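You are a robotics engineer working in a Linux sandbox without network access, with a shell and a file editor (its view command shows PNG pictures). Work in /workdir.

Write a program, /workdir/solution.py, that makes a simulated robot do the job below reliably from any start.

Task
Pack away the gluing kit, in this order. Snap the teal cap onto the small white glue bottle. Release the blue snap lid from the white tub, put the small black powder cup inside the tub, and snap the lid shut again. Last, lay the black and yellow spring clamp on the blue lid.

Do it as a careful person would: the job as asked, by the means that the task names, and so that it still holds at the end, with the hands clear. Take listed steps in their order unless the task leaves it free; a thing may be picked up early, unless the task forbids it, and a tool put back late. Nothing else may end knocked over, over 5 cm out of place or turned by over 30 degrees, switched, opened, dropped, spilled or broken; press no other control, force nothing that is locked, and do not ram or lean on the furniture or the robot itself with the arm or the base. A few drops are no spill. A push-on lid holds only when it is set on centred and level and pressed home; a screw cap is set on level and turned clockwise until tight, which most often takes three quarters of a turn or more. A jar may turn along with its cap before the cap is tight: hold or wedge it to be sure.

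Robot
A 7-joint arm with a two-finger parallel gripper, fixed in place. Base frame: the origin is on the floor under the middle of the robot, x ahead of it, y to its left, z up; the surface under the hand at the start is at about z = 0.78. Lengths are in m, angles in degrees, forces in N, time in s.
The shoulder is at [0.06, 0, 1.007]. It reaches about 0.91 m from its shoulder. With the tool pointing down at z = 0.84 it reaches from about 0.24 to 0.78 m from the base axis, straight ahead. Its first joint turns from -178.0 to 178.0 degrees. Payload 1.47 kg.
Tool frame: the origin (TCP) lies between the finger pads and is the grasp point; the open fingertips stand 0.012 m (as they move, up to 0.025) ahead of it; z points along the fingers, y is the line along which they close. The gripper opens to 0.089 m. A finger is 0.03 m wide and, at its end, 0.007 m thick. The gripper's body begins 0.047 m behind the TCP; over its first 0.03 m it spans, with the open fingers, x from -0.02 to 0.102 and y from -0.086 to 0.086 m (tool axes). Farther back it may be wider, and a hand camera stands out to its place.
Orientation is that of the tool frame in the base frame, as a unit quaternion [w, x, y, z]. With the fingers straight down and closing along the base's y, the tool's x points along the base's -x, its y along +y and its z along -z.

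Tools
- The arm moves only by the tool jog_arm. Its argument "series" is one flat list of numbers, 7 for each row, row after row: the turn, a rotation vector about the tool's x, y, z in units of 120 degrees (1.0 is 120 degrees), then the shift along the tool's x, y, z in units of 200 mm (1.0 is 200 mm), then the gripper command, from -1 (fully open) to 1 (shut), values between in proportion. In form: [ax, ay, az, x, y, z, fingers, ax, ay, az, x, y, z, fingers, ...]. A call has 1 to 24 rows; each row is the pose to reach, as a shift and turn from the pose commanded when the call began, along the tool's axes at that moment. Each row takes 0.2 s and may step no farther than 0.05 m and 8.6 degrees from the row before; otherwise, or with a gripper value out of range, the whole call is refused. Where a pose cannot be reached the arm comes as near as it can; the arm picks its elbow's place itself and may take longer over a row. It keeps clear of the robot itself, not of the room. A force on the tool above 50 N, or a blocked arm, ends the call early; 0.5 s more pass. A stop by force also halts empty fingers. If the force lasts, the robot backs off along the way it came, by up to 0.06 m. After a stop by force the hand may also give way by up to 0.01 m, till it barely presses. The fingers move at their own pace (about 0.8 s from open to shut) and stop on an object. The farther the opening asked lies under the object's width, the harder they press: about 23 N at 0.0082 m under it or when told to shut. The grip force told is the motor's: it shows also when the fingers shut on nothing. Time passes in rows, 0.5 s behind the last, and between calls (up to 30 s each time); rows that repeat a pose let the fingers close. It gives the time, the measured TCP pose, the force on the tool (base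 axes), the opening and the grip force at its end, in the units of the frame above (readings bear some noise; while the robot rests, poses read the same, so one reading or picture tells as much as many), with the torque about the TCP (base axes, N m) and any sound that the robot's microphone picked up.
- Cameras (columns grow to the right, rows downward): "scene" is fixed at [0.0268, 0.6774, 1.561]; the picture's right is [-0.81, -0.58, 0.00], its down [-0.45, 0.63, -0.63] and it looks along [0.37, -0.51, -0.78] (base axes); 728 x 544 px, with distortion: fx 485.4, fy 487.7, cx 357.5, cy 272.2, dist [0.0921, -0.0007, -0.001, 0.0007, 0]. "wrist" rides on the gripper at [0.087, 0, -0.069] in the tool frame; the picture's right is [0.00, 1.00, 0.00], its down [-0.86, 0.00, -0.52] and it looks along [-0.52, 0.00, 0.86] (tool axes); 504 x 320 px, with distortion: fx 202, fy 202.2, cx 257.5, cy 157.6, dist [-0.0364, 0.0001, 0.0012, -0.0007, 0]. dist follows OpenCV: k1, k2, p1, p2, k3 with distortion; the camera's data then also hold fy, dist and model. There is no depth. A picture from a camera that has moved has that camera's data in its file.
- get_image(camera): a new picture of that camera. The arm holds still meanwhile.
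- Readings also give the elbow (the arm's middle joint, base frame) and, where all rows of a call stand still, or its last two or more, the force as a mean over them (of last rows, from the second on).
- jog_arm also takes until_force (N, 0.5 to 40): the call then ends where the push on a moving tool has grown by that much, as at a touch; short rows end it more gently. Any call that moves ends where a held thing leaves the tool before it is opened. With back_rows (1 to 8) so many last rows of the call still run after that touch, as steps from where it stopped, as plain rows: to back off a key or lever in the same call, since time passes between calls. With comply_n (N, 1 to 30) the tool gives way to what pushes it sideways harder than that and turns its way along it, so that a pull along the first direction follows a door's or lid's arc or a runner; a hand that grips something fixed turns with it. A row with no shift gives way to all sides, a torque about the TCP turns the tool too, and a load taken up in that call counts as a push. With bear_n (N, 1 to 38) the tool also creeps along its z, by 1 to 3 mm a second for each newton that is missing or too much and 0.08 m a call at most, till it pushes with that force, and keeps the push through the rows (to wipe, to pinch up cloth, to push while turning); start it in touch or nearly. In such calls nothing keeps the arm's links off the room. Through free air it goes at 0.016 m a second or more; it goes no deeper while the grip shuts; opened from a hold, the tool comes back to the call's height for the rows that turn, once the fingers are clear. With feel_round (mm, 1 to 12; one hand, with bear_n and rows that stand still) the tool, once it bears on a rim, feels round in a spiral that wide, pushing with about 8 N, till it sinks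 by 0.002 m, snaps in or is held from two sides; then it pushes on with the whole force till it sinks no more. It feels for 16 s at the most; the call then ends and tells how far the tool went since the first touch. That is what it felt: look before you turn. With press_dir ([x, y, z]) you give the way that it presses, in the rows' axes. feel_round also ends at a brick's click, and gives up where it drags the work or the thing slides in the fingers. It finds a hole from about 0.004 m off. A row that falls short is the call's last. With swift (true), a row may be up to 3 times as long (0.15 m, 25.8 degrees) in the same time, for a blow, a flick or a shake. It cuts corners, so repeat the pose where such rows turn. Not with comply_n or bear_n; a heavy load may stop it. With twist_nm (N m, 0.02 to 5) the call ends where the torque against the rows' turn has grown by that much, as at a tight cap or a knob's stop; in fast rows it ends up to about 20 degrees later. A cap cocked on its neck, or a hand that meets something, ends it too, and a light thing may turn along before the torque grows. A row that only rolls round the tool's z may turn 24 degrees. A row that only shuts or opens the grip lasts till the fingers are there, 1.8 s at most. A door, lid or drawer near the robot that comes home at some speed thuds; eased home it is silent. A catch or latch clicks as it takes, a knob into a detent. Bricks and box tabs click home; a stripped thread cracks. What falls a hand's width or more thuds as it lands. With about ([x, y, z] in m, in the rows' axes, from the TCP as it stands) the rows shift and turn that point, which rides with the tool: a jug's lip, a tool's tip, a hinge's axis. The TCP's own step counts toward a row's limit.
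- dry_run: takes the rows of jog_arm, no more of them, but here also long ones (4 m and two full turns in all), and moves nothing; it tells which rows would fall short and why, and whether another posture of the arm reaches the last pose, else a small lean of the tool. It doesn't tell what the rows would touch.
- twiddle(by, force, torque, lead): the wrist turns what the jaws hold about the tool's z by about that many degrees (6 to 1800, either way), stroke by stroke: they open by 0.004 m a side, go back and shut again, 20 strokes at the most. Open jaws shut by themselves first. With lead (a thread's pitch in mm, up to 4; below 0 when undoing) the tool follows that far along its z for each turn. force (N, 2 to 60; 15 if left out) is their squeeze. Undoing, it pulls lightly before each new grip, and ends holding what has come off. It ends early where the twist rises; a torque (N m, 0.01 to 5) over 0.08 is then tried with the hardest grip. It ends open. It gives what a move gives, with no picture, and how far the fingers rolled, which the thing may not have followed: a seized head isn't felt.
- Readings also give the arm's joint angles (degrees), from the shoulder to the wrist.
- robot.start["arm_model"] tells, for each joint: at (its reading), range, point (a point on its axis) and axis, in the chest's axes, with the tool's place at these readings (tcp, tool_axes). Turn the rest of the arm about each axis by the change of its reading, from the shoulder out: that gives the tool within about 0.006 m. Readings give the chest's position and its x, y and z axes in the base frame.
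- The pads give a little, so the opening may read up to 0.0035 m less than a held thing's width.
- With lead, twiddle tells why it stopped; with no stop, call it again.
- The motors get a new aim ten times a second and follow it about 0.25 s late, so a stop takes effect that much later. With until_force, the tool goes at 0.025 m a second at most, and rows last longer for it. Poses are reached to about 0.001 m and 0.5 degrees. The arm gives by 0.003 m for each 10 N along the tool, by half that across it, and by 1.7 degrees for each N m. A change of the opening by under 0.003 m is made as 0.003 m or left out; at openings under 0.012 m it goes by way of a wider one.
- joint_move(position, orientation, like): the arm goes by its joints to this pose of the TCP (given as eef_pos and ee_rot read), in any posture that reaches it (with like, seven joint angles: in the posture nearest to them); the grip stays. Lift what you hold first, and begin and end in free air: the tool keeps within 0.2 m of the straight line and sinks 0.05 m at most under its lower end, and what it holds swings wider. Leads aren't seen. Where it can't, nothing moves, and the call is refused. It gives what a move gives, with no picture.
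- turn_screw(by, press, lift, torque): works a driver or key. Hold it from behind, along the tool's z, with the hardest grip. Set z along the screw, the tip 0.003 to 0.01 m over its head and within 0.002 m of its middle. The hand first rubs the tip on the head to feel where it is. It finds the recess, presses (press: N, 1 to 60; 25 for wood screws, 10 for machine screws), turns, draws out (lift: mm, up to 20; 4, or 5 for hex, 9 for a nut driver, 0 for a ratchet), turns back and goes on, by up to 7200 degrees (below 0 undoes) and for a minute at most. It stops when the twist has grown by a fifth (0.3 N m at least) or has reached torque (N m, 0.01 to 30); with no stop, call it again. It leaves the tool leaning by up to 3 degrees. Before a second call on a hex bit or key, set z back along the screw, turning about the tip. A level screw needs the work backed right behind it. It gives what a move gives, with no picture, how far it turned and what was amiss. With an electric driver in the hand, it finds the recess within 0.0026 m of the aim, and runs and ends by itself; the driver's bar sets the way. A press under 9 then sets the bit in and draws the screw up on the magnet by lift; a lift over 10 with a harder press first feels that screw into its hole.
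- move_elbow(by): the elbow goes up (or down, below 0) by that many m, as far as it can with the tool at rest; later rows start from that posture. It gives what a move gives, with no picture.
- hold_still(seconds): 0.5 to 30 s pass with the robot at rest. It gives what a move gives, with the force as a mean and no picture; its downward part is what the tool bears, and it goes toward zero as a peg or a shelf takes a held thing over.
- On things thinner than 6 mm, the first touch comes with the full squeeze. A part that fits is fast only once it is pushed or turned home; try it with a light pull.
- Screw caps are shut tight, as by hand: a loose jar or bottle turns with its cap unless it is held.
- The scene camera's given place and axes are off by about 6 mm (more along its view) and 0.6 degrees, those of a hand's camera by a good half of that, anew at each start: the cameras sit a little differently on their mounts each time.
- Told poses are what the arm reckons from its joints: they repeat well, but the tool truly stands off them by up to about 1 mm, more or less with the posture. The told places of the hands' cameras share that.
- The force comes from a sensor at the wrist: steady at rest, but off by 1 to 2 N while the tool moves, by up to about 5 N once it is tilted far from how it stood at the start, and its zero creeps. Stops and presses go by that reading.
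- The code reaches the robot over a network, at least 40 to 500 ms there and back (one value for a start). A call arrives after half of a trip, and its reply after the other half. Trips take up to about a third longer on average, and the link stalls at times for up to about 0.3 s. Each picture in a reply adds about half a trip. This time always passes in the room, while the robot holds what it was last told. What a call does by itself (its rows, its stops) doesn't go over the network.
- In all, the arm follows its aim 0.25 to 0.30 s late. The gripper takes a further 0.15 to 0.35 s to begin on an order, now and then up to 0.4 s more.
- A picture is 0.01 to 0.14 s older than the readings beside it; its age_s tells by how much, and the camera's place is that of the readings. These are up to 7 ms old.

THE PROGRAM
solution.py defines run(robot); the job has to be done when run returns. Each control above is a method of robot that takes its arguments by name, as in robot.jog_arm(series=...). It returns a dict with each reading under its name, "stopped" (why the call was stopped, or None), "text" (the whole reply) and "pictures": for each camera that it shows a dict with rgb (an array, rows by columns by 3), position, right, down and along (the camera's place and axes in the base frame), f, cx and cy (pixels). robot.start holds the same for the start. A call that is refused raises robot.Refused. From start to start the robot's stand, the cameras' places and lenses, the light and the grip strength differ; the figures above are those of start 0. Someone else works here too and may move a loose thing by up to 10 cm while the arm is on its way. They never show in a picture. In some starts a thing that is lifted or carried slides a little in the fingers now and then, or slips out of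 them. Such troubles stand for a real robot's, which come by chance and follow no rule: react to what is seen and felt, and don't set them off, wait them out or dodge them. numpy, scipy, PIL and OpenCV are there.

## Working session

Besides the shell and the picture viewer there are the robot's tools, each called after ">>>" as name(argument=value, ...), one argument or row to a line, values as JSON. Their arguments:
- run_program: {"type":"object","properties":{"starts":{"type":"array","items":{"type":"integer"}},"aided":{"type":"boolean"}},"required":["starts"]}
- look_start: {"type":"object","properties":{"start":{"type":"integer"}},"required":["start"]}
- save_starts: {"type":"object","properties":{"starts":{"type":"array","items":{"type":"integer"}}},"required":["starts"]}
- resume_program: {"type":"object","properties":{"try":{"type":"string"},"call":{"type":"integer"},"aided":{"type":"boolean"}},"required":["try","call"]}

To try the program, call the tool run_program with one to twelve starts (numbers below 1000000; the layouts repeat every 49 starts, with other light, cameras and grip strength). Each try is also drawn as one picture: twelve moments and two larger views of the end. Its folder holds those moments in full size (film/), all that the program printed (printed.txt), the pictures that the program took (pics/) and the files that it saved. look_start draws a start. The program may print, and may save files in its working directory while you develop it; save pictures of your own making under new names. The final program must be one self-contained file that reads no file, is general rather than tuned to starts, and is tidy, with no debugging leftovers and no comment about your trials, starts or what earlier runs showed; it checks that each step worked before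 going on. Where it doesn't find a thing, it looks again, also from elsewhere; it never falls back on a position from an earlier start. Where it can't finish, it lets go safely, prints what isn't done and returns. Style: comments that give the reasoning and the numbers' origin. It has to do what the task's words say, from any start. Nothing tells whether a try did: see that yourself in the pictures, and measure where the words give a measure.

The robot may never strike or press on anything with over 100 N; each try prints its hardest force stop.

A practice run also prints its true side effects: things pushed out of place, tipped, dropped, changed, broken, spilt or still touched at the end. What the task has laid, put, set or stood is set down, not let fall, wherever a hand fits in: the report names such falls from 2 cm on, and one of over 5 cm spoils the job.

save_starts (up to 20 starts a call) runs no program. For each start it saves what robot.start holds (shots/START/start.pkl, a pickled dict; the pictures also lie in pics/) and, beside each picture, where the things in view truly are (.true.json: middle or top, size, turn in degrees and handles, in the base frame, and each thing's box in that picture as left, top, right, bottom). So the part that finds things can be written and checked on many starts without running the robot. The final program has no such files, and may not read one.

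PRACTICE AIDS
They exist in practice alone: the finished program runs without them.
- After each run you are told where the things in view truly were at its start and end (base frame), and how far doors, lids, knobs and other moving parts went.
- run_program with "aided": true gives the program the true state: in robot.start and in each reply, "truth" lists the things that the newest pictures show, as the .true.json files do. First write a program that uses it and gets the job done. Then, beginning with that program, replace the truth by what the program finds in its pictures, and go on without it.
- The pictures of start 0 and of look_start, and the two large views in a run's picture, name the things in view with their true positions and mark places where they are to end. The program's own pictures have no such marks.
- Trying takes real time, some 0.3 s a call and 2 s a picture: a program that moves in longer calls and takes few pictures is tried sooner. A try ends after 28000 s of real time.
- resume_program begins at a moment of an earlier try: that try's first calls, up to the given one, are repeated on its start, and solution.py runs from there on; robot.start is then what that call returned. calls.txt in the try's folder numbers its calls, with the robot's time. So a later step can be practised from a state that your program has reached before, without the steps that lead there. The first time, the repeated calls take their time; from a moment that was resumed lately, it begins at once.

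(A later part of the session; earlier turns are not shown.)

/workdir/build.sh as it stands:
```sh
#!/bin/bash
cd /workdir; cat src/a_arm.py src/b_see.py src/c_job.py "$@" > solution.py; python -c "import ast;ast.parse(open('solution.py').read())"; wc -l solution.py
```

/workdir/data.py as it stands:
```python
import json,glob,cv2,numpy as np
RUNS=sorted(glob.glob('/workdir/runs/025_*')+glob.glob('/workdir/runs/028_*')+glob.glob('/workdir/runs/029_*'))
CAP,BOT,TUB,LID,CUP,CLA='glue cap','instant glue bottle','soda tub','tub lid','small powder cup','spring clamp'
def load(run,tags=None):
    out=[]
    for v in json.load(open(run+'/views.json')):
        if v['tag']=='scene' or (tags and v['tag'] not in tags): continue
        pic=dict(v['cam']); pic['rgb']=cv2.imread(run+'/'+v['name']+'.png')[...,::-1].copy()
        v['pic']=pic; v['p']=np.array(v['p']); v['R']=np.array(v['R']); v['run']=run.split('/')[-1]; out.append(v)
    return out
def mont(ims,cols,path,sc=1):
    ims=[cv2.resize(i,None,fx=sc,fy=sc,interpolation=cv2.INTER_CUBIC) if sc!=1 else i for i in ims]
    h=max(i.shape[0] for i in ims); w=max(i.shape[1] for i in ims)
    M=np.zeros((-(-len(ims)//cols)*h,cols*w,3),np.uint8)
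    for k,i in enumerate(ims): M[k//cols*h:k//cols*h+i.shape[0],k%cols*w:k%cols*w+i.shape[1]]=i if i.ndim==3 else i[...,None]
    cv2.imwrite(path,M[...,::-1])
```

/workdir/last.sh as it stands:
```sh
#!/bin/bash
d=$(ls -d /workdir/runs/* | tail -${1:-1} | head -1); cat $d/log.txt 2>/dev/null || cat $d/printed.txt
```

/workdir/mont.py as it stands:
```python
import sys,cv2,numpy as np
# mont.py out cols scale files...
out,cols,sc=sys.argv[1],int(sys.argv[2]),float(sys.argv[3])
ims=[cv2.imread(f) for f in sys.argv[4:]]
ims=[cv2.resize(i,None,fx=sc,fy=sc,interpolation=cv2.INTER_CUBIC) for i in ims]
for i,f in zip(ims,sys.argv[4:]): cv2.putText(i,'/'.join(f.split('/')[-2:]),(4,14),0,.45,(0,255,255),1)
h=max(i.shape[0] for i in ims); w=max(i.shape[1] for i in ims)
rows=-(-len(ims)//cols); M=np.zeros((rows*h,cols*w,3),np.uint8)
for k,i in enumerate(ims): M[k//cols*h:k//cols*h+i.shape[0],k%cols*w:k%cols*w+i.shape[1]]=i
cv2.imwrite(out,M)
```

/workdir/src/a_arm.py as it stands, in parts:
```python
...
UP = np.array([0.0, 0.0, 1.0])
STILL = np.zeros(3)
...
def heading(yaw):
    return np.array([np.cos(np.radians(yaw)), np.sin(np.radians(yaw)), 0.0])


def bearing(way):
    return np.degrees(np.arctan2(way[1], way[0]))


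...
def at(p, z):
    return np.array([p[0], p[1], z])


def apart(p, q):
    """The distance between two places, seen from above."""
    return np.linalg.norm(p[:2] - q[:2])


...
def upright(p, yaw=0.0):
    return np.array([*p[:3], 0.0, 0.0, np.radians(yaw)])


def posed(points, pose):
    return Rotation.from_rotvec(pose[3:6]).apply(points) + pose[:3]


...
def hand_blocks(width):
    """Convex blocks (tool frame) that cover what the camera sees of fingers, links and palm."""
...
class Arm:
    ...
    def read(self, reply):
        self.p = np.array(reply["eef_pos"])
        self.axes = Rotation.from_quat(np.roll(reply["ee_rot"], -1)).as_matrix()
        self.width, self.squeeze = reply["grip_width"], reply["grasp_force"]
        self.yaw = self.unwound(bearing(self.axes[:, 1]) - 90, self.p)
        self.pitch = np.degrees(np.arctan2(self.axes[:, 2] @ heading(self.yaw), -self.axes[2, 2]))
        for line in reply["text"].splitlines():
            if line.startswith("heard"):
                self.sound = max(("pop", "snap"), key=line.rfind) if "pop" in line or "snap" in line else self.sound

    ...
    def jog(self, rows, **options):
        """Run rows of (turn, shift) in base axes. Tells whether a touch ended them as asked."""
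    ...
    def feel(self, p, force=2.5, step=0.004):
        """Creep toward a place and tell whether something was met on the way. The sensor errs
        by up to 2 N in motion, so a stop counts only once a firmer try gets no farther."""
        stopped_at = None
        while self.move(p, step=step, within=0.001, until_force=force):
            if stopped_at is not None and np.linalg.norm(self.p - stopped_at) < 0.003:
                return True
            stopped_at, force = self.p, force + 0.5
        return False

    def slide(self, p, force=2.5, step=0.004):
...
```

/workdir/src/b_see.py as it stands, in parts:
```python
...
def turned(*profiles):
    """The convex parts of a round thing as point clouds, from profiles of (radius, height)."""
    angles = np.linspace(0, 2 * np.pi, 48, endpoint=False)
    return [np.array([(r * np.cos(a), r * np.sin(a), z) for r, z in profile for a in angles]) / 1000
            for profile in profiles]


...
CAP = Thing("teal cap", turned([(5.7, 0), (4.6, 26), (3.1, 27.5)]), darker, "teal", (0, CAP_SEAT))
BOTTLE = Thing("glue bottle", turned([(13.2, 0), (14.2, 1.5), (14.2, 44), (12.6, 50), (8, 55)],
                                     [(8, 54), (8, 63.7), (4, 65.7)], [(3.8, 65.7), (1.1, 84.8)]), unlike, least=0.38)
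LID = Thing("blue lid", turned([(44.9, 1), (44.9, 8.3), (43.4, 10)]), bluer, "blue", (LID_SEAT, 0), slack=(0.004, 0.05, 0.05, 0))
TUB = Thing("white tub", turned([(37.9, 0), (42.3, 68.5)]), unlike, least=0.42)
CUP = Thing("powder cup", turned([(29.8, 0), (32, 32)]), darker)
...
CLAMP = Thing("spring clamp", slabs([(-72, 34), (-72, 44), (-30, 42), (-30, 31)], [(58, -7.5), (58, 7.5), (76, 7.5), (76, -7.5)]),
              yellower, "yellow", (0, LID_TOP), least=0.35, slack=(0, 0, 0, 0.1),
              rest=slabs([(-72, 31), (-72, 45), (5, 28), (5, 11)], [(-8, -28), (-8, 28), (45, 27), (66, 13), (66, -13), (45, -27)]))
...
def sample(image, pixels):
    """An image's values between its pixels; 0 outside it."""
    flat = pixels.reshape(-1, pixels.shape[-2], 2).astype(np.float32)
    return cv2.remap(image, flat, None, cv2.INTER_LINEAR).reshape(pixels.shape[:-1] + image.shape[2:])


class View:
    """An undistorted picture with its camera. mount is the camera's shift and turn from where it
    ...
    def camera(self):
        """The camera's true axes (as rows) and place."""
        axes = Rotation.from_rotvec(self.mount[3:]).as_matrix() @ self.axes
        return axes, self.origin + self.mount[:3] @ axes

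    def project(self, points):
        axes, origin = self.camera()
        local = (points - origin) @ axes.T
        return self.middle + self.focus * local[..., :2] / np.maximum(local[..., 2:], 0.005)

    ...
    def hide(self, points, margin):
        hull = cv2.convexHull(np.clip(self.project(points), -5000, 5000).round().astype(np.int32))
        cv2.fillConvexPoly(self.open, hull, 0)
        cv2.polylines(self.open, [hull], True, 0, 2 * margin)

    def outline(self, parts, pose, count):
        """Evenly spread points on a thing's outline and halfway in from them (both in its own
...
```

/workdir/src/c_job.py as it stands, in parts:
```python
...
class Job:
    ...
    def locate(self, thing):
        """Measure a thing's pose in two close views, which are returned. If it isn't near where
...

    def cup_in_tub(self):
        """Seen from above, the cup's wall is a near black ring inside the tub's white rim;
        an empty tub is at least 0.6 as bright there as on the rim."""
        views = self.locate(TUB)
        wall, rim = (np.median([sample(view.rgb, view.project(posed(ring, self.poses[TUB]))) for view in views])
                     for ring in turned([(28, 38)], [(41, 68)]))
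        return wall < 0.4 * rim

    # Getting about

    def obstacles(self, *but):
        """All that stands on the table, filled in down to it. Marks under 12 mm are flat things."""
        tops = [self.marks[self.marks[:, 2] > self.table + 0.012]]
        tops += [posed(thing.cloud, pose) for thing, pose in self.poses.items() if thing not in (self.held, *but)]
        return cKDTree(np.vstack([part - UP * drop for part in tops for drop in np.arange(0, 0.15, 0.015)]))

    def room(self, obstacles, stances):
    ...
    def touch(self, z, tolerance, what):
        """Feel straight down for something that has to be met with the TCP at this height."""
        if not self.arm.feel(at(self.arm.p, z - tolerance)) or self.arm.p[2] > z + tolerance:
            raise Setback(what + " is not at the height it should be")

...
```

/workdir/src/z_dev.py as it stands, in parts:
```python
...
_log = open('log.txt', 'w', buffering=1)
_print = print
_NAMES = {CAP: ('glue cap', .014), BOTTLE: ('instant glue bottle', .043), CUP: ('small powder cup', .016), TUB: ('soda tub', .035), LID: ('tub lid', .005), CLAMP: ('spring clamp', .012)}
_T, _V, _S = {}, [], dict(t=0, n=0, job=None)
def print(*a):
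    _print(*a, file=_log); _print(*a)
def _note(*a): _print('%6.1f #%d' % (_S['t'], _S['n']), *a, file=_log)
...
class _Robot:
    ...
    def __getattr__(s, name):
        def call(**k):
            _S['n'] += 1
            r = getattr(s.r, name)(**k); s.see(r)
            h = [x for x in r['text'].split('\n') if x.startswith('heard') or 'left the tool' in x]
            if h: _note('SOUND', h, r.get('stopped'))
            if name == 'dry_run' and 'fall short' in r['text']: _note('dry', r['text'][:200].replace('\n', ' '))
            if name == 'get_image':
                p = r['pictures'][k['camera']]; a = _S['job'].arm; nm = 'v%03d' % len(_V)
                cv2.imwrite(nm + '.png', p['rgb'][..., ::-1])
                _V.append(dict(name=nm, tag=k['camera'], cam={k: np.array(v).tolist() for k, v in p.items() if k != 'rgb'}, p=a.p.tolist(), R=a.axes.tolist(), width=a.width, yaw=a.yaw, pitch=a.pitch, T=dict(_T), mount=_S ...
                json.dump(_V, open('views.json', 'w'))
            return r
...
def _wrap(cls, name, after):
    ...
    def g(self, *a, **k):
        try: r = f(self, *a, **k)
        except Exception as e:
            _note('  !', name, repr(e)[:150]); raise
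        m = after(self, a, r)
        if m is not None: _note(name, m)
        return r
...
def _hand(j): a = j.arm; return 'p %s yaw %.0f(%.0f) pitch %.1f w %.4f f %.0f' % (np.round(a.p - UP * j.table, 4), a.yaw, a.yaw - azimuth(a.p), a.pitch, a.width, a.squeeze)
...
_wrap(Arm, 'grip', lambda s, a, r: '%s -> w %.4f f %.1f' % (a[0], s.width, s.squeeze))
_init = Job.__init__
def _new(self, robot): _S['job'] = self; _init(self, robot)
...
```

```bash
cd /workdir && wc -l src/*.py && cut -c1-230 runs/032_start1/log.txt
```

```text
  237 src/a_arm.py
  139 src/aided.py
  106 src/arm.py
  289 src/b_see.py
  459 src/c_job.py
  169 src/see.py
   71 src/z_dev.py
 1470 total
   0.0 #1   search blue lid v0 score 0.78 [ 0.467  0.191  0.786  0.127 -0.021  0.   ] err [ 28.6  35.1 -57.5] tilt 0 2.0s
  20.5 #16   search blue lid v7 score 0.73 [ 0.434  0.159  0.842  0.036 -0.011  0.   ] err [-3.8  2.6 -0.7] tilt 0 4.4s
  37.6 #21   search blue lid v9 score 0.87 [ 0.437  0.159  0.842 -0.005  0.001  0.   ] err [-0.8  3.5 -1.3] tilt 0 0.6s
  44.0 #26 approach blue lid err [-0.8  3.6 -1.4] tilt 0 | p [0.4368 0.1593 0.1292] yaw 200(177) pitch -0.0 w 0.0000 f 22
  48.1 #28 touch the top of the blue lid off 0.1 mm
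  49.9 #29 leave tle [0.679, 0.029, 0.823] t0 tub [0.44, 0.157, 0.815] t0 cup [0.544, 0.262, 0.796] t0 amp [0.285, 0.425, 0.792] t2 lid [0.44, 0.157, 0.848] t0 cap [0.608, -0.042, 0.794] t0
  72.6 #41   search teal cap v14 score 0.80 [ 0.608 -0.041  0.78   0.     0.     0.   ] err [0.1 0.9 0.1] tilt 0 4.2s
  72.6 #41   search glue bottle v14 score 0.58 [0.68  0.029 0.78  0.    0.    0.   ] err [ 0.7 -0.5  0.1] tilt 0 1.7s
  72.6 #41   search powder cup v14 score 0.82 [0.545 0.263 0.78  0.    0.    0.   ] err [0.5 0.9 0.1] tilt 0 1.4s
  72.6 #41   search spring clamp v14 score 0.71 [ 0.271  0.41   0.78   0.     0.    -0.786] err [1.4 0.6 0.1] tilt 2 0.4s
  72.6 #41 find_kit table 0.7801 mount [ 4.   2.2 -0.8] [-0.39  0.04  0.46] marks 2509
  90.9 #46   search teal cap v16 score 0.70 [ 0.608 -0.041  0.78   0.     0.     0.   ] err [0.2 0.5 0.1] tilt 0 0.7s
 102.8 #52 approach teal cap err [0.2 0.5 0.1] tilt 0 | p [ 0.6086 -0.0413  0.0383] yaw 173(177) pitch -0.0 w 0.0399 f 0
 105.7 #54 grip 0 -> w 0.0136 f 26.9
 108.1 #56 check_grip teal cap seat [-0.4 -0.2 38.5] pitch 0.2 err [0.2 0.2 0.4] tilt 1
 109.9 #58 check_grip teal cap seat [-0.6 -0.3 38.7] pitch 0.4 err [-0.4  0.5 -0.5] tilt 1
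 112.0 #60 check_grip teal cap seat [-0.7 -0.4 39. ] pitch 0.9 err [-0.1  0.  -0.2] tilt 1
 112.0 #60   search glue bottle v20 score 0.76 [0.679 0.029 0.78  0.    0.    0.   ] err [-0.2 -0.2  0.1] tilt 0 0.3s
 115.7 #64 check_grip teal cap seat [-0.8 -0.4 39.3] pitch 1.1 err [-0.2  0.2 -0.9] tilt 1
 119.2 #66 approach glue bottle err [-0.2 -0.2  0.1] tilt 0 | p [0.6797 0.0286 0.1139] yaw 180(177) pitch 1.3 w 0.0136 f 27
 122.0 #68 touch the teal cap on the glue bottle off -0.5 mm
 125.0 #70 grip 0.04 -> w 0.0396 f 0.0
 126.5 #71 leave tle [0.679, 0.029, 0.823] t0 tub [0.44, 0.157, 0.815] t0 cup [0.544, 0.262, 0.796] t0 amp [0.285, 0.425, 0.792] t2 lid [0.44, 0.157, 0.848] t0 cap [0.679, 0.029, 0.861] t0
 129.8 #75   search teal cap v23 score 0.75 [0.678 0.029 0.847 0.    0.    0.   ] err [-0.7  0.4  0.1] tilt 0 0.8s
 136.1 #80 approach teal cap err [-0.7  0.3  0.1] tilt 0 | p [0.6786 0.0298 0.1346] yaw 180(177) pitch 0.0 w 0.0000 f 19
 140.5 #83 touch the top of the teal cap off -0.5 mm
 149.4 #88 SOUND ['heard: snap'] None
 153.5 #90 leave tle [0.679, 0.029, 0.823] t0 tub [0.44, 0.157, 0.815] t0 cup [0.544, 0.262, 0.796] t0 amp [0.285, 0.425, 0.792] t2 lid [0.44, 0.157, 0.848] t0 cap [0.679, 0.029, 0.86] t0
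 157.8 #94   search blue lid v26 score 0.88 [0.44  0.157 0.843 0.006 0.01  0.   ] err [ 0.  -0.1  0.1] tilt 0 0.8s
 176.0 #101 approach blue lid err [ 0.  -0.1  0. ] tilt 0 | p [0.441  0.1441 0.0436] yaw 272(251) pitch -77.8 w 0.0884 f 0
 179.3 #103 grip 0 -> w 0.0792 f 26.5
 187.1 #108 SOUND ['heard: pop'] None
 194.3 #111 grip 0.089 -> w 0.0887 f 0.0
 198.4 #113 leave tle [0.679, 0.029, 0.823] t0 tub [0.441, 0.158, 0.815] t0 cup [0.544, 0.262, 0.796] t0 amp [0.285, 0.425, 0.792] t2 lid [0.441, 0.158, 0.849] t0 cap [0.679, 0.029, 0.86] t0
 203.9 #117   search blue lid v29 score 0.88 [0.441 0.158 0.844 0.004 0.006 0.   ] err [0.1 0.1 0.5] tilt 0 0.8s
 216.2 #124 approach blue lid err [0.1 0.2 0.1] tilt 0 | p [0.4684 0.1686 0.0765] yaw 199(177) pitch 0.0 w 0.0887 f 0
 219.1 #126 grip 0.083 -> w 0.0869 f 18.0
 220.7 #128 check_grip blue lid seat [-28.8   0.5  12.4] pitch -0.1 err [ 0.7 -0.2  0.2] tilt 1
 220.7 #129 parking_place [array([0.3815851 , 0.29363627, 0.79255452]), np.float64(260.86399454076843), np.float64(-0.1356147575880082)]
 233.0 #134 touch the table under the lid off 1.2 mm
 235.8 #136 grip 0.089 -> w 0.0887 f 0.1
 239.6 #138 leave tle [0.679, 0.029, 0.823] t0 tub [0.44, 0.158, 0.815] t0 cup [0.544, 0.262, 0.796] t0 amp [0.285, 0.425, 0.792] t2 lid [0.378, 0.265, 0.785] t0 cap [0.679, 0.029, 0.86] t0
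 244.1 #142   search powder cup v33 score 0.78 [0.544 0.263 0.78  0.    0.    0.   ] err [0.  0.5 0.1] tilt 0 0.3s
 255.1 #148 approach powder cup err [0.1 0.6 0.1] tilt 0 | p [0.5435 0.2625 0.0449] yaw 205(177) pitch -0.2 w 0.0216 f 0
 257.8 #150 grip 0.036 -> w 0.0355 f 0.1
 260.0 #152 check_grip powder cup seat [ 0.7  0.2 43.9] pitch 0.2 err [0.9 0.1 0.8] tilt 1
 262.9 #154 check_grip powder cup seat [ 1.  -0.2 43.7] pitch 0.7 err [1.1 0.  1.1] tilt 1
 265.2 #156 check_grip powder cup seat [ 0.7 -0.4 43.7] pitch 0.6 err [0.4 1.1 1.4] tilt 1
 265.2 #156   search white tub v37 score 0.82 [0.44  0.158 0.78  0.    0.    0.   ] err [-0.   0.3  0.1] tilt 0 0.3s
 268.8 #160 check_grip powder cup seat [-0.3 -0.5 44.7] pitch -1.8 err [-0.4  0.9 -0.8] tilt 1
 274.6 #162 approach white tub err [-0.   0.4  0.1] tilt 0 | p [0.4392 0.1569 0.0612] yaw 199(177) pitch -2.1 w 0.0355 f 0
 278.6 #165   ! touch Setback('the powder cup on the white tub is not at the height it should be')
Setback: the powder cup on the white tub is not at the height it should be
 292.7 #172 grip 0.022 -> w 0.0224 f 0.0
 294.9 #173 leave tle [0.679, 0.029, 0.823] t0 tub [0.44, 0.158, 0.815] t0 cup [0.544, 0.264, 0.796] t0 amp [0.285, 0.425, 0.792] t2 lid [0.378, 0.265, 0.785] t0 cap [0.679, 0.029, 0.86] t0
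 298.8 #177   search white tub v40 score 0.85 [0.44  0.158 0.78  0.    0.    0.   ] err [0.2 0.5 0.1] tilt 0 0.2s
 298.8 #177 cup_in_tub True
 302.7 #181   search blue lid v42 score 0.84 [ 0.378  0.266  0.78  -0.008  0.012  0.   ] err [ 0.1  0.6 -0.2] tilt 0 0.7s
 318.4 #188 approach blue lid err [-0.1  0.5 -0.6] tilt 0 | p [0.3718 0.2941 0.0158] yaw 283(239) pitch -0.2 w 0.0887 f 0
 321.4 #190 grip 0.083 -> w 0.0860 f 17.5
 323.7 #192 check_grip blue lid seat [-29.6  -0.   17.1] pitch -0.2 err [-0.2  0.1 -0.8] tilt 0
 328.5 #195 check_grip blue lid seat [-29.4  -0.1  16.7] pitch 0.1 err [0.7 0.4 0.2] tilt 0
 330.7 #197 check_grip blue lid seat [-29.3  -0.1  16.6] pitch 0.3 err [0.3 0.6 0.3] tilt 0
 330.7 #197   search white tub v46 score 0.86 [0.44  0.158 0.78  0.    0.    0.   ] err [0.1 0.3 0.1] tilt 0 0.2s
 335.4 #201 check_grip blue lid seat [-29.3  -0.2  16.4] pitch 0.3 err [0.7 0.8 0.2] tilt 0
 339.5 #204 approach white tub err [0.  0.3 0.1] tilt 0 | p [0.4679 0.1679 0.0868] yaw 199(177) pitch 0.5 w 0.0860 f 17
 342.5 #206 touch the blue lid on the white tub off 0.4 mm
 345.4 #208 grip 0.089 -> w 0.0887 f 0.1
 348.3 #210 leave tle [0.679, 0.029, 0.823] t0 tub [0.44, 0.158, 0.815] t0 cup [0.544, 0.264, 0.796] t0 amp [0.285, 0.425, 0.792] t2 lid [0.44, 0.158, 0.849] t0 cap [0.679, 0.029, 0.86] t0
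 351.9 #214   search blue lid v49 score 0.88 [0.44  0.158 0.844 0.006 0.008 0.   ] err [-0.1  0.1  0.3] tilt 0 0.8s
 360.4 #220 approach blue lid err [-0.2  0.1  0.4] tilt 0 | p [0.4398 0.1576 0.1133] yaw 200(177) pitch -0.1 w 0.0000 f 21
 363.6 #222 touch the top of the blue lid off -0.0 mm
 370.7 #226 SOUND ['heard: snap'] None
 375.0 #228 leave tle [0.679, 0.029, 0.823] t0 tub [0.44, 0.158, 0.815] t0 cup [0.544, 0.264, 0.796] t0 amp [0.285, 0.425, 0.792] t2 lid [0.44, 0.158, 0.848] t0 cap [0.679, 0.029, 0.86] t0
 379.2 #232   search spring clamp v52 score 0.53 [ 0.269  0.41   0.78   0.     0.    -0.791] err [-0.2  0.4  0.1] tilt 2 0.1s
 393.7 #239 approach spring clamp err [-0.4  0.5  0.1] tilt 2 | p [0.2825 0.3959 0.0261] yaw 315(254) pitch -0.1 w 0.0757 f 0
 397.1 #241 grip 0 -> w 0.0585 f 26.7
 399.5 #243 check_grip spring clamp seat [19.7  0.2 26. ] pitch -0.6 err [-0.8  0.8  0.8] tilt 1
 403.9 #245 check_grip spring clamp seat [19.7 -0.2 27.1] pitch 0.1 err [ 0.5  0.1 -0.4] tilt 1
 406.9 #247 check_grip spring clamp seat [19.3 -1.  28.1] pitch -0.0 err [ 0.5  0.7 -1.3] tilt 2
 406.9 #247   search blue lid v56 score 0.83 [ 0.44   0.159  0.843 -0.016 -0.005  0.   ] err [-0.   1.1  0.1] tilt 0 0.8s
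 411.3 #251 check_grip spring clamp seat [19.5 -0.7 29.3] pitch 1.7 err [ 0.5  0.7 -3.2] tilt 2
 414.2 #253 approach blue lid err [0.  0.7 0.1] tilt 0 | p [0.4226 0.151  0.1135] yaw 200(177) pitch 1.3 w 0.0585 f 27
 417.4 #255 touch the spring clamp on the blue lid off -3.2 mm
 420.4 #257 grip 0.075 -> w 0.0751 f 0.1
 422.1 #258 leave tle [0.679, 0.029, 0.823] t0 tub [0.441, 0.158, 0.815] t0 cup [0.544, 0.264, 0.796] t0 amp [0.448, 0.137, 0.865] t3 lid [0.441, 0.158, 0.848] t0 cap [0.679, 0.029, 0.86] t0
 425.5 #262   search spring clamp v59 score 0.46 [ 0.442  0.158  0.853  0.     0.    -2.813] err [1.9 0.2 0.1] tilt 3 0.1s
The gluing kit is packed away.
 427.6 #263 END cpu 29 pictures 60
```

```bash
cd /workdir && ls runs/032_start1 | head -8; sed -n '25,30p;160,167p' runs/032_start1/calls.txt | cut -c1-330; grep -n "def feel" -A12 src/arm.py; python mont.py /tmp/m1.png 3 0.85 runs/032_start1/v03{6,7,8,9}.png runs/032_start1/v040.png runs/032_start1/v059.png
```

```text
calls.txt
film
film.png
log.txt
pics
printed.txt
solution.py
v000.png
25 42.6 s get_image
26 44.0 s jog_arm
27 46.9 s jog_arm
28 48.1 s jog_arm
29 49.9 s jog_arm
30 54.1 s jog_arm
160 269.1 s get_image
161 270.4 s jog_arm
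162 274.6 s jog_arm
163 276.2 s jog_arm
164 277.4 s jog_arm
165 278.6 s jog_arm
166 280.7 s jog_arm
167 282.9 s jog_arm
86:    def feel(self, p, force=2.0):
87-        return self.move(p, step=0.004, until_force=force)
88-
89-    def grip(self, opening):
90-        self.opening = opening
91-        self.jog([(STILL, STILL)])
92-
93-    def press(self):
94-        start, drift = self.p.copy(), np.zeros(3)
95-        for force in range(6, 39, 4):
96-            back = at(start - self.p, 0)
97-            drift += back
98-            self.jog([(STILL, back)] * 5, bear_n=force)
```

View /tmp/m1.png

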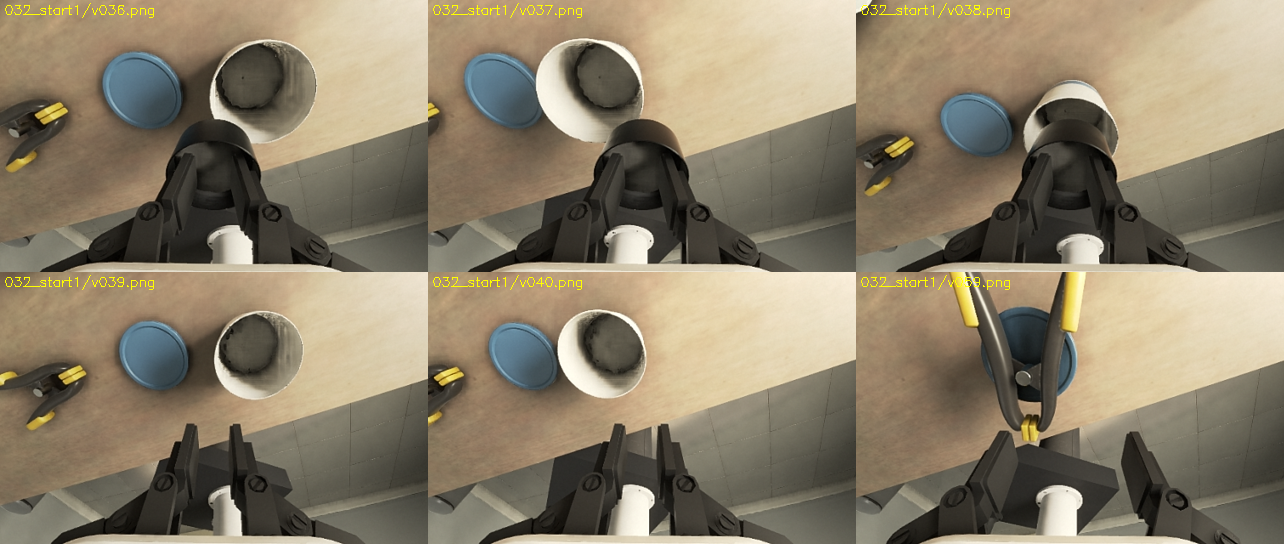

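```bash
cd /workdir && python - <<'EOF'
s=open('src/z_dev.py').read()
s=s.replace("_print = print\n","_print = print; _calls = open('calls.log', 'w', buffering=1)\n")
s=s.replace("            h = [x for x in r['text']","            _print('#%d %.1f' % (_S['n'], _S['t']), name, len(k.get('series', [])) // 7, {a: b for a, b in k.items() if a in ('until_force', 'bear_n')}, r.get('eef_pos'), 'F', r.get('wrist_force'), 'w', r.get('grip_width'), (r.get('stopped') or '')[:60], file=_calls)\n            h = [x for x in r['text']")
open('src/z_dev.py','w').write(s)
EOF
cat > /tmp/exp.py <<'EOF'
def run(robot):
    _S['job'] = None
    r = _Robot(robot); job = Job(r); a = job.arm; a.opening = 0.036
    for k in range(15):
        a.jog([(STILL, -UP * .001)] * 2)
        rep = r.hold_still(seconds=.5)
        _note(k, np.round(a.p[2] - .7801, 4), rep['wrist_force'], rep['grip_width'], _T.get('small powder cup'), _T.get('soda tub'))
EOF
./build.sh src/z_dev.py /tmp/exp.py
```

```text
1064 solution.py
```

>>> resume_program(
  try="032_start1",
  call=162,
  aided=true,
)

```text
start 1: the program ran to its end; ended at 311 s after 30 calls; force stops 0; side effects: soda cup is still touched; soda tub is still touched; picture: runs/033_start1/film.png
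truly, at the start (base frame, m): instant glue bottle middle [0.679, 0.029, 0.823], turned -45.0 degrees; soda tub middle [0.438, 0.156, 0.815], turned -45.0 degrees; small powder cup middle [0.544, 0.262, 0.796], turned -45.0 degrees; spring clamp middle [0.285, 0.425, 0.792], turned -45.0 degrees; tub lid middle [0.438, 0.156, 0.848], turned -45.0 degrees; marked pipe middle [0.276, 0.601, 0.848], turned -45.0 degrees; pipe lamp body middle [0.494, 0.437, 0.836], turned -69.0 degrees; pipe cradle middle [0.276, 0.601, 0.798], turned -45.0 degrees
truly, at the end (base frame, m): instant glue bottle middle [0.679, 0.029, 0.823], turned -45.0 degrees; soda tub middle [0.44, 0.158, 0.815], turned -45.0 degrees; small powder cup middle [0.441, 0.158, 0.805], turned -51.0 degrees; spring clamp middle [0.285, 0.425, 0.792], turned -45.0 degrees; tub lid middle [0.378, 0.265, 0.785], turned 17.0 degrees; glue cap middle [0.679, 0.029, 0.86], turned -24.0 degrees; pipe lamp body middle [0.494, 0.437, 0.836], turned -69.0 degrees; teaspoon middle [0.774, 0.117, 0.787], turned 37.0 degrees
truly, parts that move: test lamp switch turns from -12 (shut) to 12 (open) degrees: -12 at the start, -12 to -12 on the way, -12 at the end
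```

```bash
cd /workdir && ./last.sh | cut -c1-220
```

```text
 277.0 #2 0 0.061 [0.1, 0.0, -1.0] 0.0355 {'centre': [0.44, 0.157, 0.812], 'yaw': -51.0, 'tilt': 2} {'centre': [0.44, 0.158, 0.815], 'yaw': -45.0, 'tilt': 0}
 279.4 #4 1 0.0591 [0.2, 0.0, -0.7] 0.0355 {'centre': [0.44, 0.157, 0.811], 'yaw': -51.0, 'tilt': 2} {'centre': [0.44, 0.158, 0.815], 'yaw': -45.0, 'tilt': 0}
 281.9 #6 2 0.0581 [0.1, 0.2, -0.9] 0.0355 {'centre': [0.44, 0.157, 0.81], 'yaw': -51.0, 'tilt': 2} {'centre': [0.44, 0.158, 0.815], 'yaw': -45.0, 'tilt': 0}
 284.3 #8 3 0.0583 [0.1, -0.1, -0.8] 0.0355 {'centre': [0.44, 0.157, 0.81], 'yaw': -51.0, 'tilt': 2} {'centre': [0.44, 0.158, 0.815], 'yaw': -45.0, 'tilt': 0}
 286.7 #10 4 0.0567 [0.1, 0.0, -0.8] 0.0355 {'centre': [0.44, 0.157, 0.809], 'yaw': -51.0, 'tilt': 2} {'centre': [0.44, 0.158, 0.815], 'yaw': -45.0, 'tilt': 0}
 289.1 #12 5 0.0556 [0.2, -0.3, -0.4] 0.0355 {'centre': [0.44, 0.157, 0.807], 'yaw': -51.0, 'tilt': 2} {'centre': [0.44, 0.158, 0.815], 'yaw': -45.0, 'tilt': 0}
 291.6 #14 6 0.055 [0.2, -0.2, 0.3] 0.0355 {'centre': [0.44, 0.157, 0.807], 'yaw': -51.0, 'tilt': 1} {'centre': [0.44, 0.158, 0.815], 'yaw': -45.0, 'tilt': 0}
 294.0 #16 7 0.054 [-0.2, -0.2, 0.9] 0.0355 {'centre': [0.44, 0.157, 0.806], 'yaw': -51.0, 'tilt': 1} {'centre': [0.44, 0.158, 0.815], 'yaw': -45.0, 'tilt': 0}
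 296.4 #18 8 0.0534 [0.1, 0.1, 2.1] 0.0355 {'centre': [0.44, 0.157, 0.805], 'yaw': -51.0, 'tilt': 1} {'centre': [0.44, 0.158, 0.815], 'yaw': -45.0, 'tilt': 0}
 298.9 #20 9 0.0528 [0.2, -0.2, 3.1] 0.0355 {'centre': [0.441, 0.157, 0.805], 'yaw': -51.0, 'tilt': 0} {'centre': [0.44, 0.158, 0.815], 'yaw': -45.0, 'tilt': 0}
 301.2 #22 10 0.0519 [0.1, -0.4, 3.2] 0.0355 {'centre': [0.441, 0.157, 0.805], 'yaw': -51.0, 'tilt': 0} {'centre': [0.44, 0.158, 0.815], 'yaw': -45.0, 'tilt': 0}
 303.7 #24 11 0.0513 [0.3, -0.2, 3.5] 0.0355 {'centre': [0.441, 0.157, 0.805], 'yaw': -51.0, 'tilt': 0} {'centre': [0.44, 0.158, 0.815], 'yaw': -45.0, 'tilt': 0}
 306.1 #26 12 0.0507 [-0.3, -0.3, 4.0] 0.0355 {'centre': [0.441, 0.157, 0.805], 'yaw': -51.0, 'tilt': 0} {'centre': [0.44, 0.158, 0.815], 'yaw': -45.0, 'tilt': 0}
 308.5 #28 13 0.0495 [0.0, -0.4, 4.5] 0.0355 {'centre': [0.441, 0.157, 0.805], 'yaw': -51.0, 'tilt': 1} {'centre': [0.44, 0.158, 0.815], 'yaw': -45.0, 'tilt': 0}
 310.9 #30 14 0.0493 [0.3, -0.5, 6.0] 0.0355 {'centre': [0.441, 0.158, 0.805], 'yaw': -51.0, 'tilt': 0} {'centre': [0.44, 0.158, 0.815], 'yaw': -45.0, 'tilt': 0}
```

```bash
cd /workdir && cat > dev.py <<'EOF'
from data import *
import data as D
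exec(open('/workdir/src/a_arm.py').read()); exec(open('/workdir/src/b_see.py').read())
K=dict(cap=CAP,lid=LID,tub=TUB,cup=CUP,bottle=BOTTLE,clamp=CLAMP)
NM=dict(cap=(D.CAP,.014),bottle=(D.BOT,.043),cup=(D.CUP,.016),tub=(D.TUB,.035),lid=(D.LID,.005),clamp=(D.CLA,.012))
def T(v,n): return np.array(v['T'][n]['centre'])
def draw(view,parts,pose,s=4,pad=12,extra=None):
    pts,_,nor=view.outline(parts,pose,90); px=view.project(posed(pts,pose))
    lo=np.clip(px.min(0)-pad,0,[500,316]).astype(int); hi=np.clip(px.max(0)+pad,4,[504,320]).astype(int)
    im=np.clip(view.rgb,0,255).astype(np.uint8)[lo[1]:hi[1],lo[0]:hi[0]]
    if s<0: s=-s/max(im.shape[:2])
    im=cv2.resize(im,None,fx=s,fy=s,interpolation=cv2.INTER_CUBIC)
    for q in px: cv2.circle(im,tuple(((q-lo+.5)*s).astype(int)),1,(255,0,0),-1)
    if extra: cv2.putText(im,extra,(2,12),0,.4,(255,255,0),1)
    return im
def mk(v,mount=None,margin=2):
    w=View(v['pic'],np.array(v['mount']) if mount is None else mount)
    for b in hand_blocks(v['width']): w.hide(v['p']+b@v['R'].T,margin)
    return w
def truepose(v,k):
    n,h=NM[k]
    if k=='clamp': y=v['T'][n]['yaw']; return upright(T(v,n)-heading(y+90)*.022-UP*h,y)
    return upright(T(v,n)-UP*h)
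EOF
cat > t15.py <<'EOF'
from dev import *
import pickle
M=pickle.load(open('mounts.pkl','rb'))
rows={0:[],1:[]}
def feat(w,tub):
    far=bearing(tub[:3]-w.camera()[1]); out=[]
    def wall(z,r): return np.median(sample(w.rgb,w.project(np.array([tub[:3]+heading(far+t)*r+UP*z for t in range(-40,41,5)]))))
    top=wall(.06,.040)
    ring=[sample(w.rgb,w.project(posed(turned([(r,z)])[0],tub))).mean(-1).ravel() for r,z in ((28,36),(10,10))]
    return [wall(z,.037)/top for z in (.014,.018,.022,.026)]+[np.median(ring[0])/np.median(ring[1]),np.median(ring[0])/top,top,np.degrees(np.arctan(apart(tub,w.camera()[1])/(w.camera()[1][2]-.8)))]
for r in RUNS:
    for v in load(r,('cupin','tublook','tublook2')):
        cup=T(v,D.CUP); tub=truepose(v,'tub'); inside=apart(cup,tub)<.01 and cup[2]<.82
        if v['tag']=='tublook': continue
        rows[int(inside)].append(feat(mk(v,M[r].copy()),tub))
for v in load('runs/032_start1')[35:40]: print(v['name'],np.round(feat(mk(v),truepose(v,'tub')),2))
np.set_printoptions(precision=2,suppress=True,linewidth=200)
for k in rows:
    if rows[k]: a=np.array(rows[k]); print(k,len(a),'\n',a.min(0),'\n',np.median(a,0),'\n',a.max(0))
EOF
python t15.py
```

```text
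v036 [  0.44   0.48   0.53   0.59   0.81   0.44 138.01  17.71]
v037 [  0.29   0.37   0.51   0.67   0.88   0.32 230.32  19.54]
v038 [ 0.66  0.7   0.81  0.93  0.82  1.07 42.04 26.  ]
v039 [  0.42   0.48   0.54   0.59   0.84   0.42 155.27  15.68]
v040 [  0.3    0.37   0.5    0.64   0.81   0.28 246.12  16.59]
0 3 
 [1.07 1.08 1.09 1.09 0.45 0.28 5.58 8.05] 
 [  1.2    1.2    1.22   1.23   0.81   0.3  146.7    9.3 ] 
 [  6.64   5.74   5.5    4.98   0.9   11.62 195.45  20.82]
1 32 
 [ 0.08  0.07  0.07  0.07  0.44  0.11 92.22  7.01] 
 [  0.17   0.14   0.13   0.12   0.51   0.17 218.91  14.35] 
 [  0.34   0.35   0.31   0.34   0.68   0.37 254.22  21.09]
```

```bash
cd /workdir && python - <<'EOF'
s=open('src/c_job.py').read()
a=s.index('    def cup_in_tub(self):'); b=s.index('    # Getting about')
s=s[:a]+'''    def cup_in_tub(self):
        """The tub's floor is dark either way, but the black cup also hides the lower part of the
        far wall. Against the top of that wall it reads about 0.15 with the cup and 0.6 without."""
        views, tub = self.locate(TUB), self.poses[TUB][:3]

        def brightness(view, z):
            far = bearing(tub - view.camera()[1])
            arc = np.array([tub + heading(far + turn) * 0.038 + UP * z for turn in range(-40, 41, 5)])
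            return np.median(sample(view.rgb, view.project(arc)))

        return np.mean([brightness(view, 0.026) / brightness(view, 0.06) for view in views]) < 0.4

'''+s[b:]
s=s.replace("if not self.arm.feel(at(self.arm.p, z - tolerance)) or","if not self.arm.feel(at(self.arm.p, z - tolerance), step=0.002) or")
open('src/c_job.py','w').write(s)
s=open('src/a_arm.py').read()
s=s.replace('''        self.width, self.squeeze = reply["grip_width"], reply["grasp_force"]
''','''        self.width, self.squeeze = reply["grip_width"], reply["grasp_force"]
        self.force = np.array(reply["wrist_force"])
''')
s=s.replace('''        by up to 2 N in motion, so a stop counts only once a firmer try gets no farther."""
        stopped_at = None
''','''        by up to 2 N in motion, so a stop counts only once a firmer try gets no farther. What
        gives way softly shows in the force that is left at rest."""
        way, unloaded, stopped_at = p - self.p, self.force, None
''')
s=s.replace('''            stopped_at, force = self.p, force + 0.5
        return False
''','''            stopped_at, force = self.p, force + 0.5
        return (unloaded - self.force) @ way > 1.5 * np.linalg.norm(way)
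''')
open('src/a_arm.py','w').write(s)
s=open('src/z_dev.py').read()
s=s.replace("_note('  !', name, repr(e)[:150]); raise","_note('  !', name, repr(e)[:150], _hand(_S['job']) if _S['job'] else ''); raise")
s=s.replace("_init = Job.__init__","""_loc = Job.locate
def _locate(self, thing):
    views = _loc(self, thing)
    if thing is TUB:
        tub = self.poses[TUB][:3]
        def b(view, z):
            far = bearing(tub - view.camera()[1])
            return np.median(sample(view.rgb, view.project(np.array([tub + heading(far + t) * .038 + UP * z for t in range(-40, 41, 5)]))))
        _note('  wall', self.held and self.held.name, [round(float(b(v, .026) / b(v, .06)), 2) for v in views])
    return views
Job.locate = _locate
_init = Job.__init__""")
open('src/z_dev.py','w').write(s)
EOF
./build.sh src/z_dev.py
```

```text
1074 solution.py
```

>>> run_program(
  starts=[6,11,13,16],
  aided=true,
)

```text
start 6: the program ran to its end; ended at 447 s after 286 calls; force stops 0; side effects: none; picture: runs/034_start6/film.png
truly, at the start (base frame, m): instant glue bottle middle [0.679, 0.029, 0.823], turned -45.0 degrees; soda tub middle [0.438, 0.156, 0.815], turned -45.0 degrees; small powder cup middle [0.544, 0.262, 0.796], turned -45.0 degrees; spring clamp middle [0.285, 0.425, 0.792], turned -45.0 degrees; tub lid middle [0.438, 0.156, 0.848], turned -45.0 degrees; pipe lamp body middle [0.494, 0.437, 0.836], turned -69.0 degrees; marked pipe middle [0.276, 0.601, 0.848], turned -45.0 degrees; pipe cradle middle [0.276, 0.601, 0.798], turned -45.0 degrees; bracket box middle [0.399, 0.654, 0.8], turned -37.0 degrees
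truly, at the end (base frame, m): instant glue bottle middle [0.68, 0.028, 0.823], turned -45.0 degrees; soda tub middle [0.435, 0.156, 0.815], turned -46.0 degrees; spring clamp middle [0.443, 0.135, 0.865], turned -161.0 degrees; tub lid middle [0.435, 0.156, 0.848], turned -114.0 degrees; glue cap middle [0.68, 0.028, 0.86], turned -38.0 degrees; pipe lamp body middle [0.494, 0.437, 0.836], turned -69.0 degrees
truly, parts that move: test lamp switch turns from -12 (shut) to 12 (open) degrees: -12 at the start, -12 to -12 on the way, -12 at the end
Setback: the held thing slipped out of the fingers
The gluing kit is packed away.

start 11: the program ran to its end; ended at 570 s after 336 calls; force stops 0; side effects: none; picture: runs/034_start11/film.png
truly, at the start (base frame, m): instant glue bottle middle [0.679, 0.029, 0.823], turned -45.0 degrees; soda tub middle [0.438, 0.156, 0.815], turned -45.0 degrees; small powder cup middle [0.544, 0.262, 0.796], turned -45.0 degrees; spring clamp middle [0.285, 0.425, 0.792], turned -45.0 degrees; tub lid middle [0.438, 0.156, 0.848], turned -45.0 degrees; pipe lamp body middle [0.494, 0.437, 0.836], turned -69.0 degrees; marked pipe middle [0.276, 0.601, 0.848], turned -45.0 degrees; pipe cradle middle [0.276, 0.601, 0.798], turned -45.0 degrees; bracket box middle [0.399, 0.654, 0.8], turned -37.0 degrees
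truly, at the end (base frame, m): instant glue bottle middle [0.678, 0.028, 0.823], turned -45.0 degrees; soda tub middle [0.439, 0.157, 0.815], turned -46.0 degrees; spring clamp middle [0.446, 0.136, 0.865], turned -161.0 degrees; tub lid middle [0.439, 0.157, 0.848], turned -26.0 degrees; glue cap middle [0.678, 0.028, 0.86], turned -37.0 degrees; pipe lamp body middle [0.494, 0.437, 0.836], turned -69.0 degrees; teaspoon middle [0.774, 0.117, 0.787], turned 37.0 degrees
truly, parts that move: test lamp switch turns from -12 (shut) to 12 (open) degrees: -12 at the start, -12 to -12 on the way, -12 at the end
Setback: the blue lid on the white tub is not at the height it should be
Setback: the blue lid on the white tub is not at the height it should be
The gluing kit is packed away.

start 13: the program ran to its end; ended at 710 s after 408 calls; force stops 0; side effects: none; picture: runs/034_start13/film.png
truly, at the start (base frame, m): instant glue bottle middle [0.643, 0.135, 0.823], turned -45.0 degrees; soda tub middle [0.403, 0.262, 0.815], turned -45.0 degrees; small powder cup middle [0.509, 0.368, 0.796], turned -45.0 degrees; spring clamp middle [0.25, 0.531, 0.792], turned -45.0 degrees; tub lid middle [0.403, 0.262, 0.848], turned -45.0 degrees; glue cap middle [0.573, 0.064, 0.794], turned -45.0 degrees
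truly, at the end (base frame, m): instant glue bottle middle [0.647, 0.135, 0.823], turned -45.0 degrees; soda tub middle [0.397, 0.261, 0.815], turned -39.0 degrees; small powder cup middle [0.399, 0.261, 0.805], turned -23.0 degrees; spring clamp middle [0.25, 0.531, 0.792], turned -45.0 degrees; tub lid middle [0.347, 0.271, 0.824], turned -86.0 degrees; glue cap middle [0.647, 0.135, 0.86], turned -40.0 degrees; pipe lamp body middle [0.458, 0.543, 0.836], turned -69.0 degrees; teaspoon middle [0.739, 0.223, 0.787], turned 37.0 degrees
Setback: the fingers got no hold of the blue lid
Setback: the held thing slipped out of the fingers
Setback: the held thing slipped out of the fingers
Setback: the held thing slipped out of the fingers
Setback: the blue lid doesn't stay put
Setback: the hand met something on its way
Setback: the blue lid doesn't stay put
Setback: the hand met something on its way
Setback: the blue lid doesn't stay put
Not done: snap the lid shut; lay the clamp on the lid

start 16: the program ran to its end; ended at 370 s after 253 calls; force stops 0; side effects: none; picture: runs/034_start16/film.png
truly, at the start (base frame, m): instant glue bottle middle [0.679, 0.029, 0.823], turned -45.0 degrees; soda tub middle [0.438, 0.156, 0.815], turned -45.0 degrees; small powder cup middle [0.544, 0.262, 0.796], turned -45.0 degrees; spring clamp middle [0.285, 0.425, 0.792], turned -45.0 degrees; tub lid middle [0.438, 0.156, 0.848], turned -45.0 degrees; glue cap middle [0.608, -0.042, 0.794], turned -45.0 degrees
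truly, at the end (base frame, m): instant glue bottle middle [0.681, 0.029, 0.823], turned -45.0 degrees; soda tub middle [0.439, 0.157, 0.815], turned -46.0 degrees; spring clamp middle [0.447, 0.136, 0.865], turned -160.0 degrees; tub lid middle [0.439, 0.157, 0.848], turned -69.0 degrees; glue cap middle [0.681, 0.029, 0.86], turned -45.0 degrees; pipe lamp body middle [0.494, 0.437, 0.836], turned -69.0 degrees; teaspoon middle [0.774, 0.117, 0.787], turned 37.0 degrees
The gluing kit is packed away.
```

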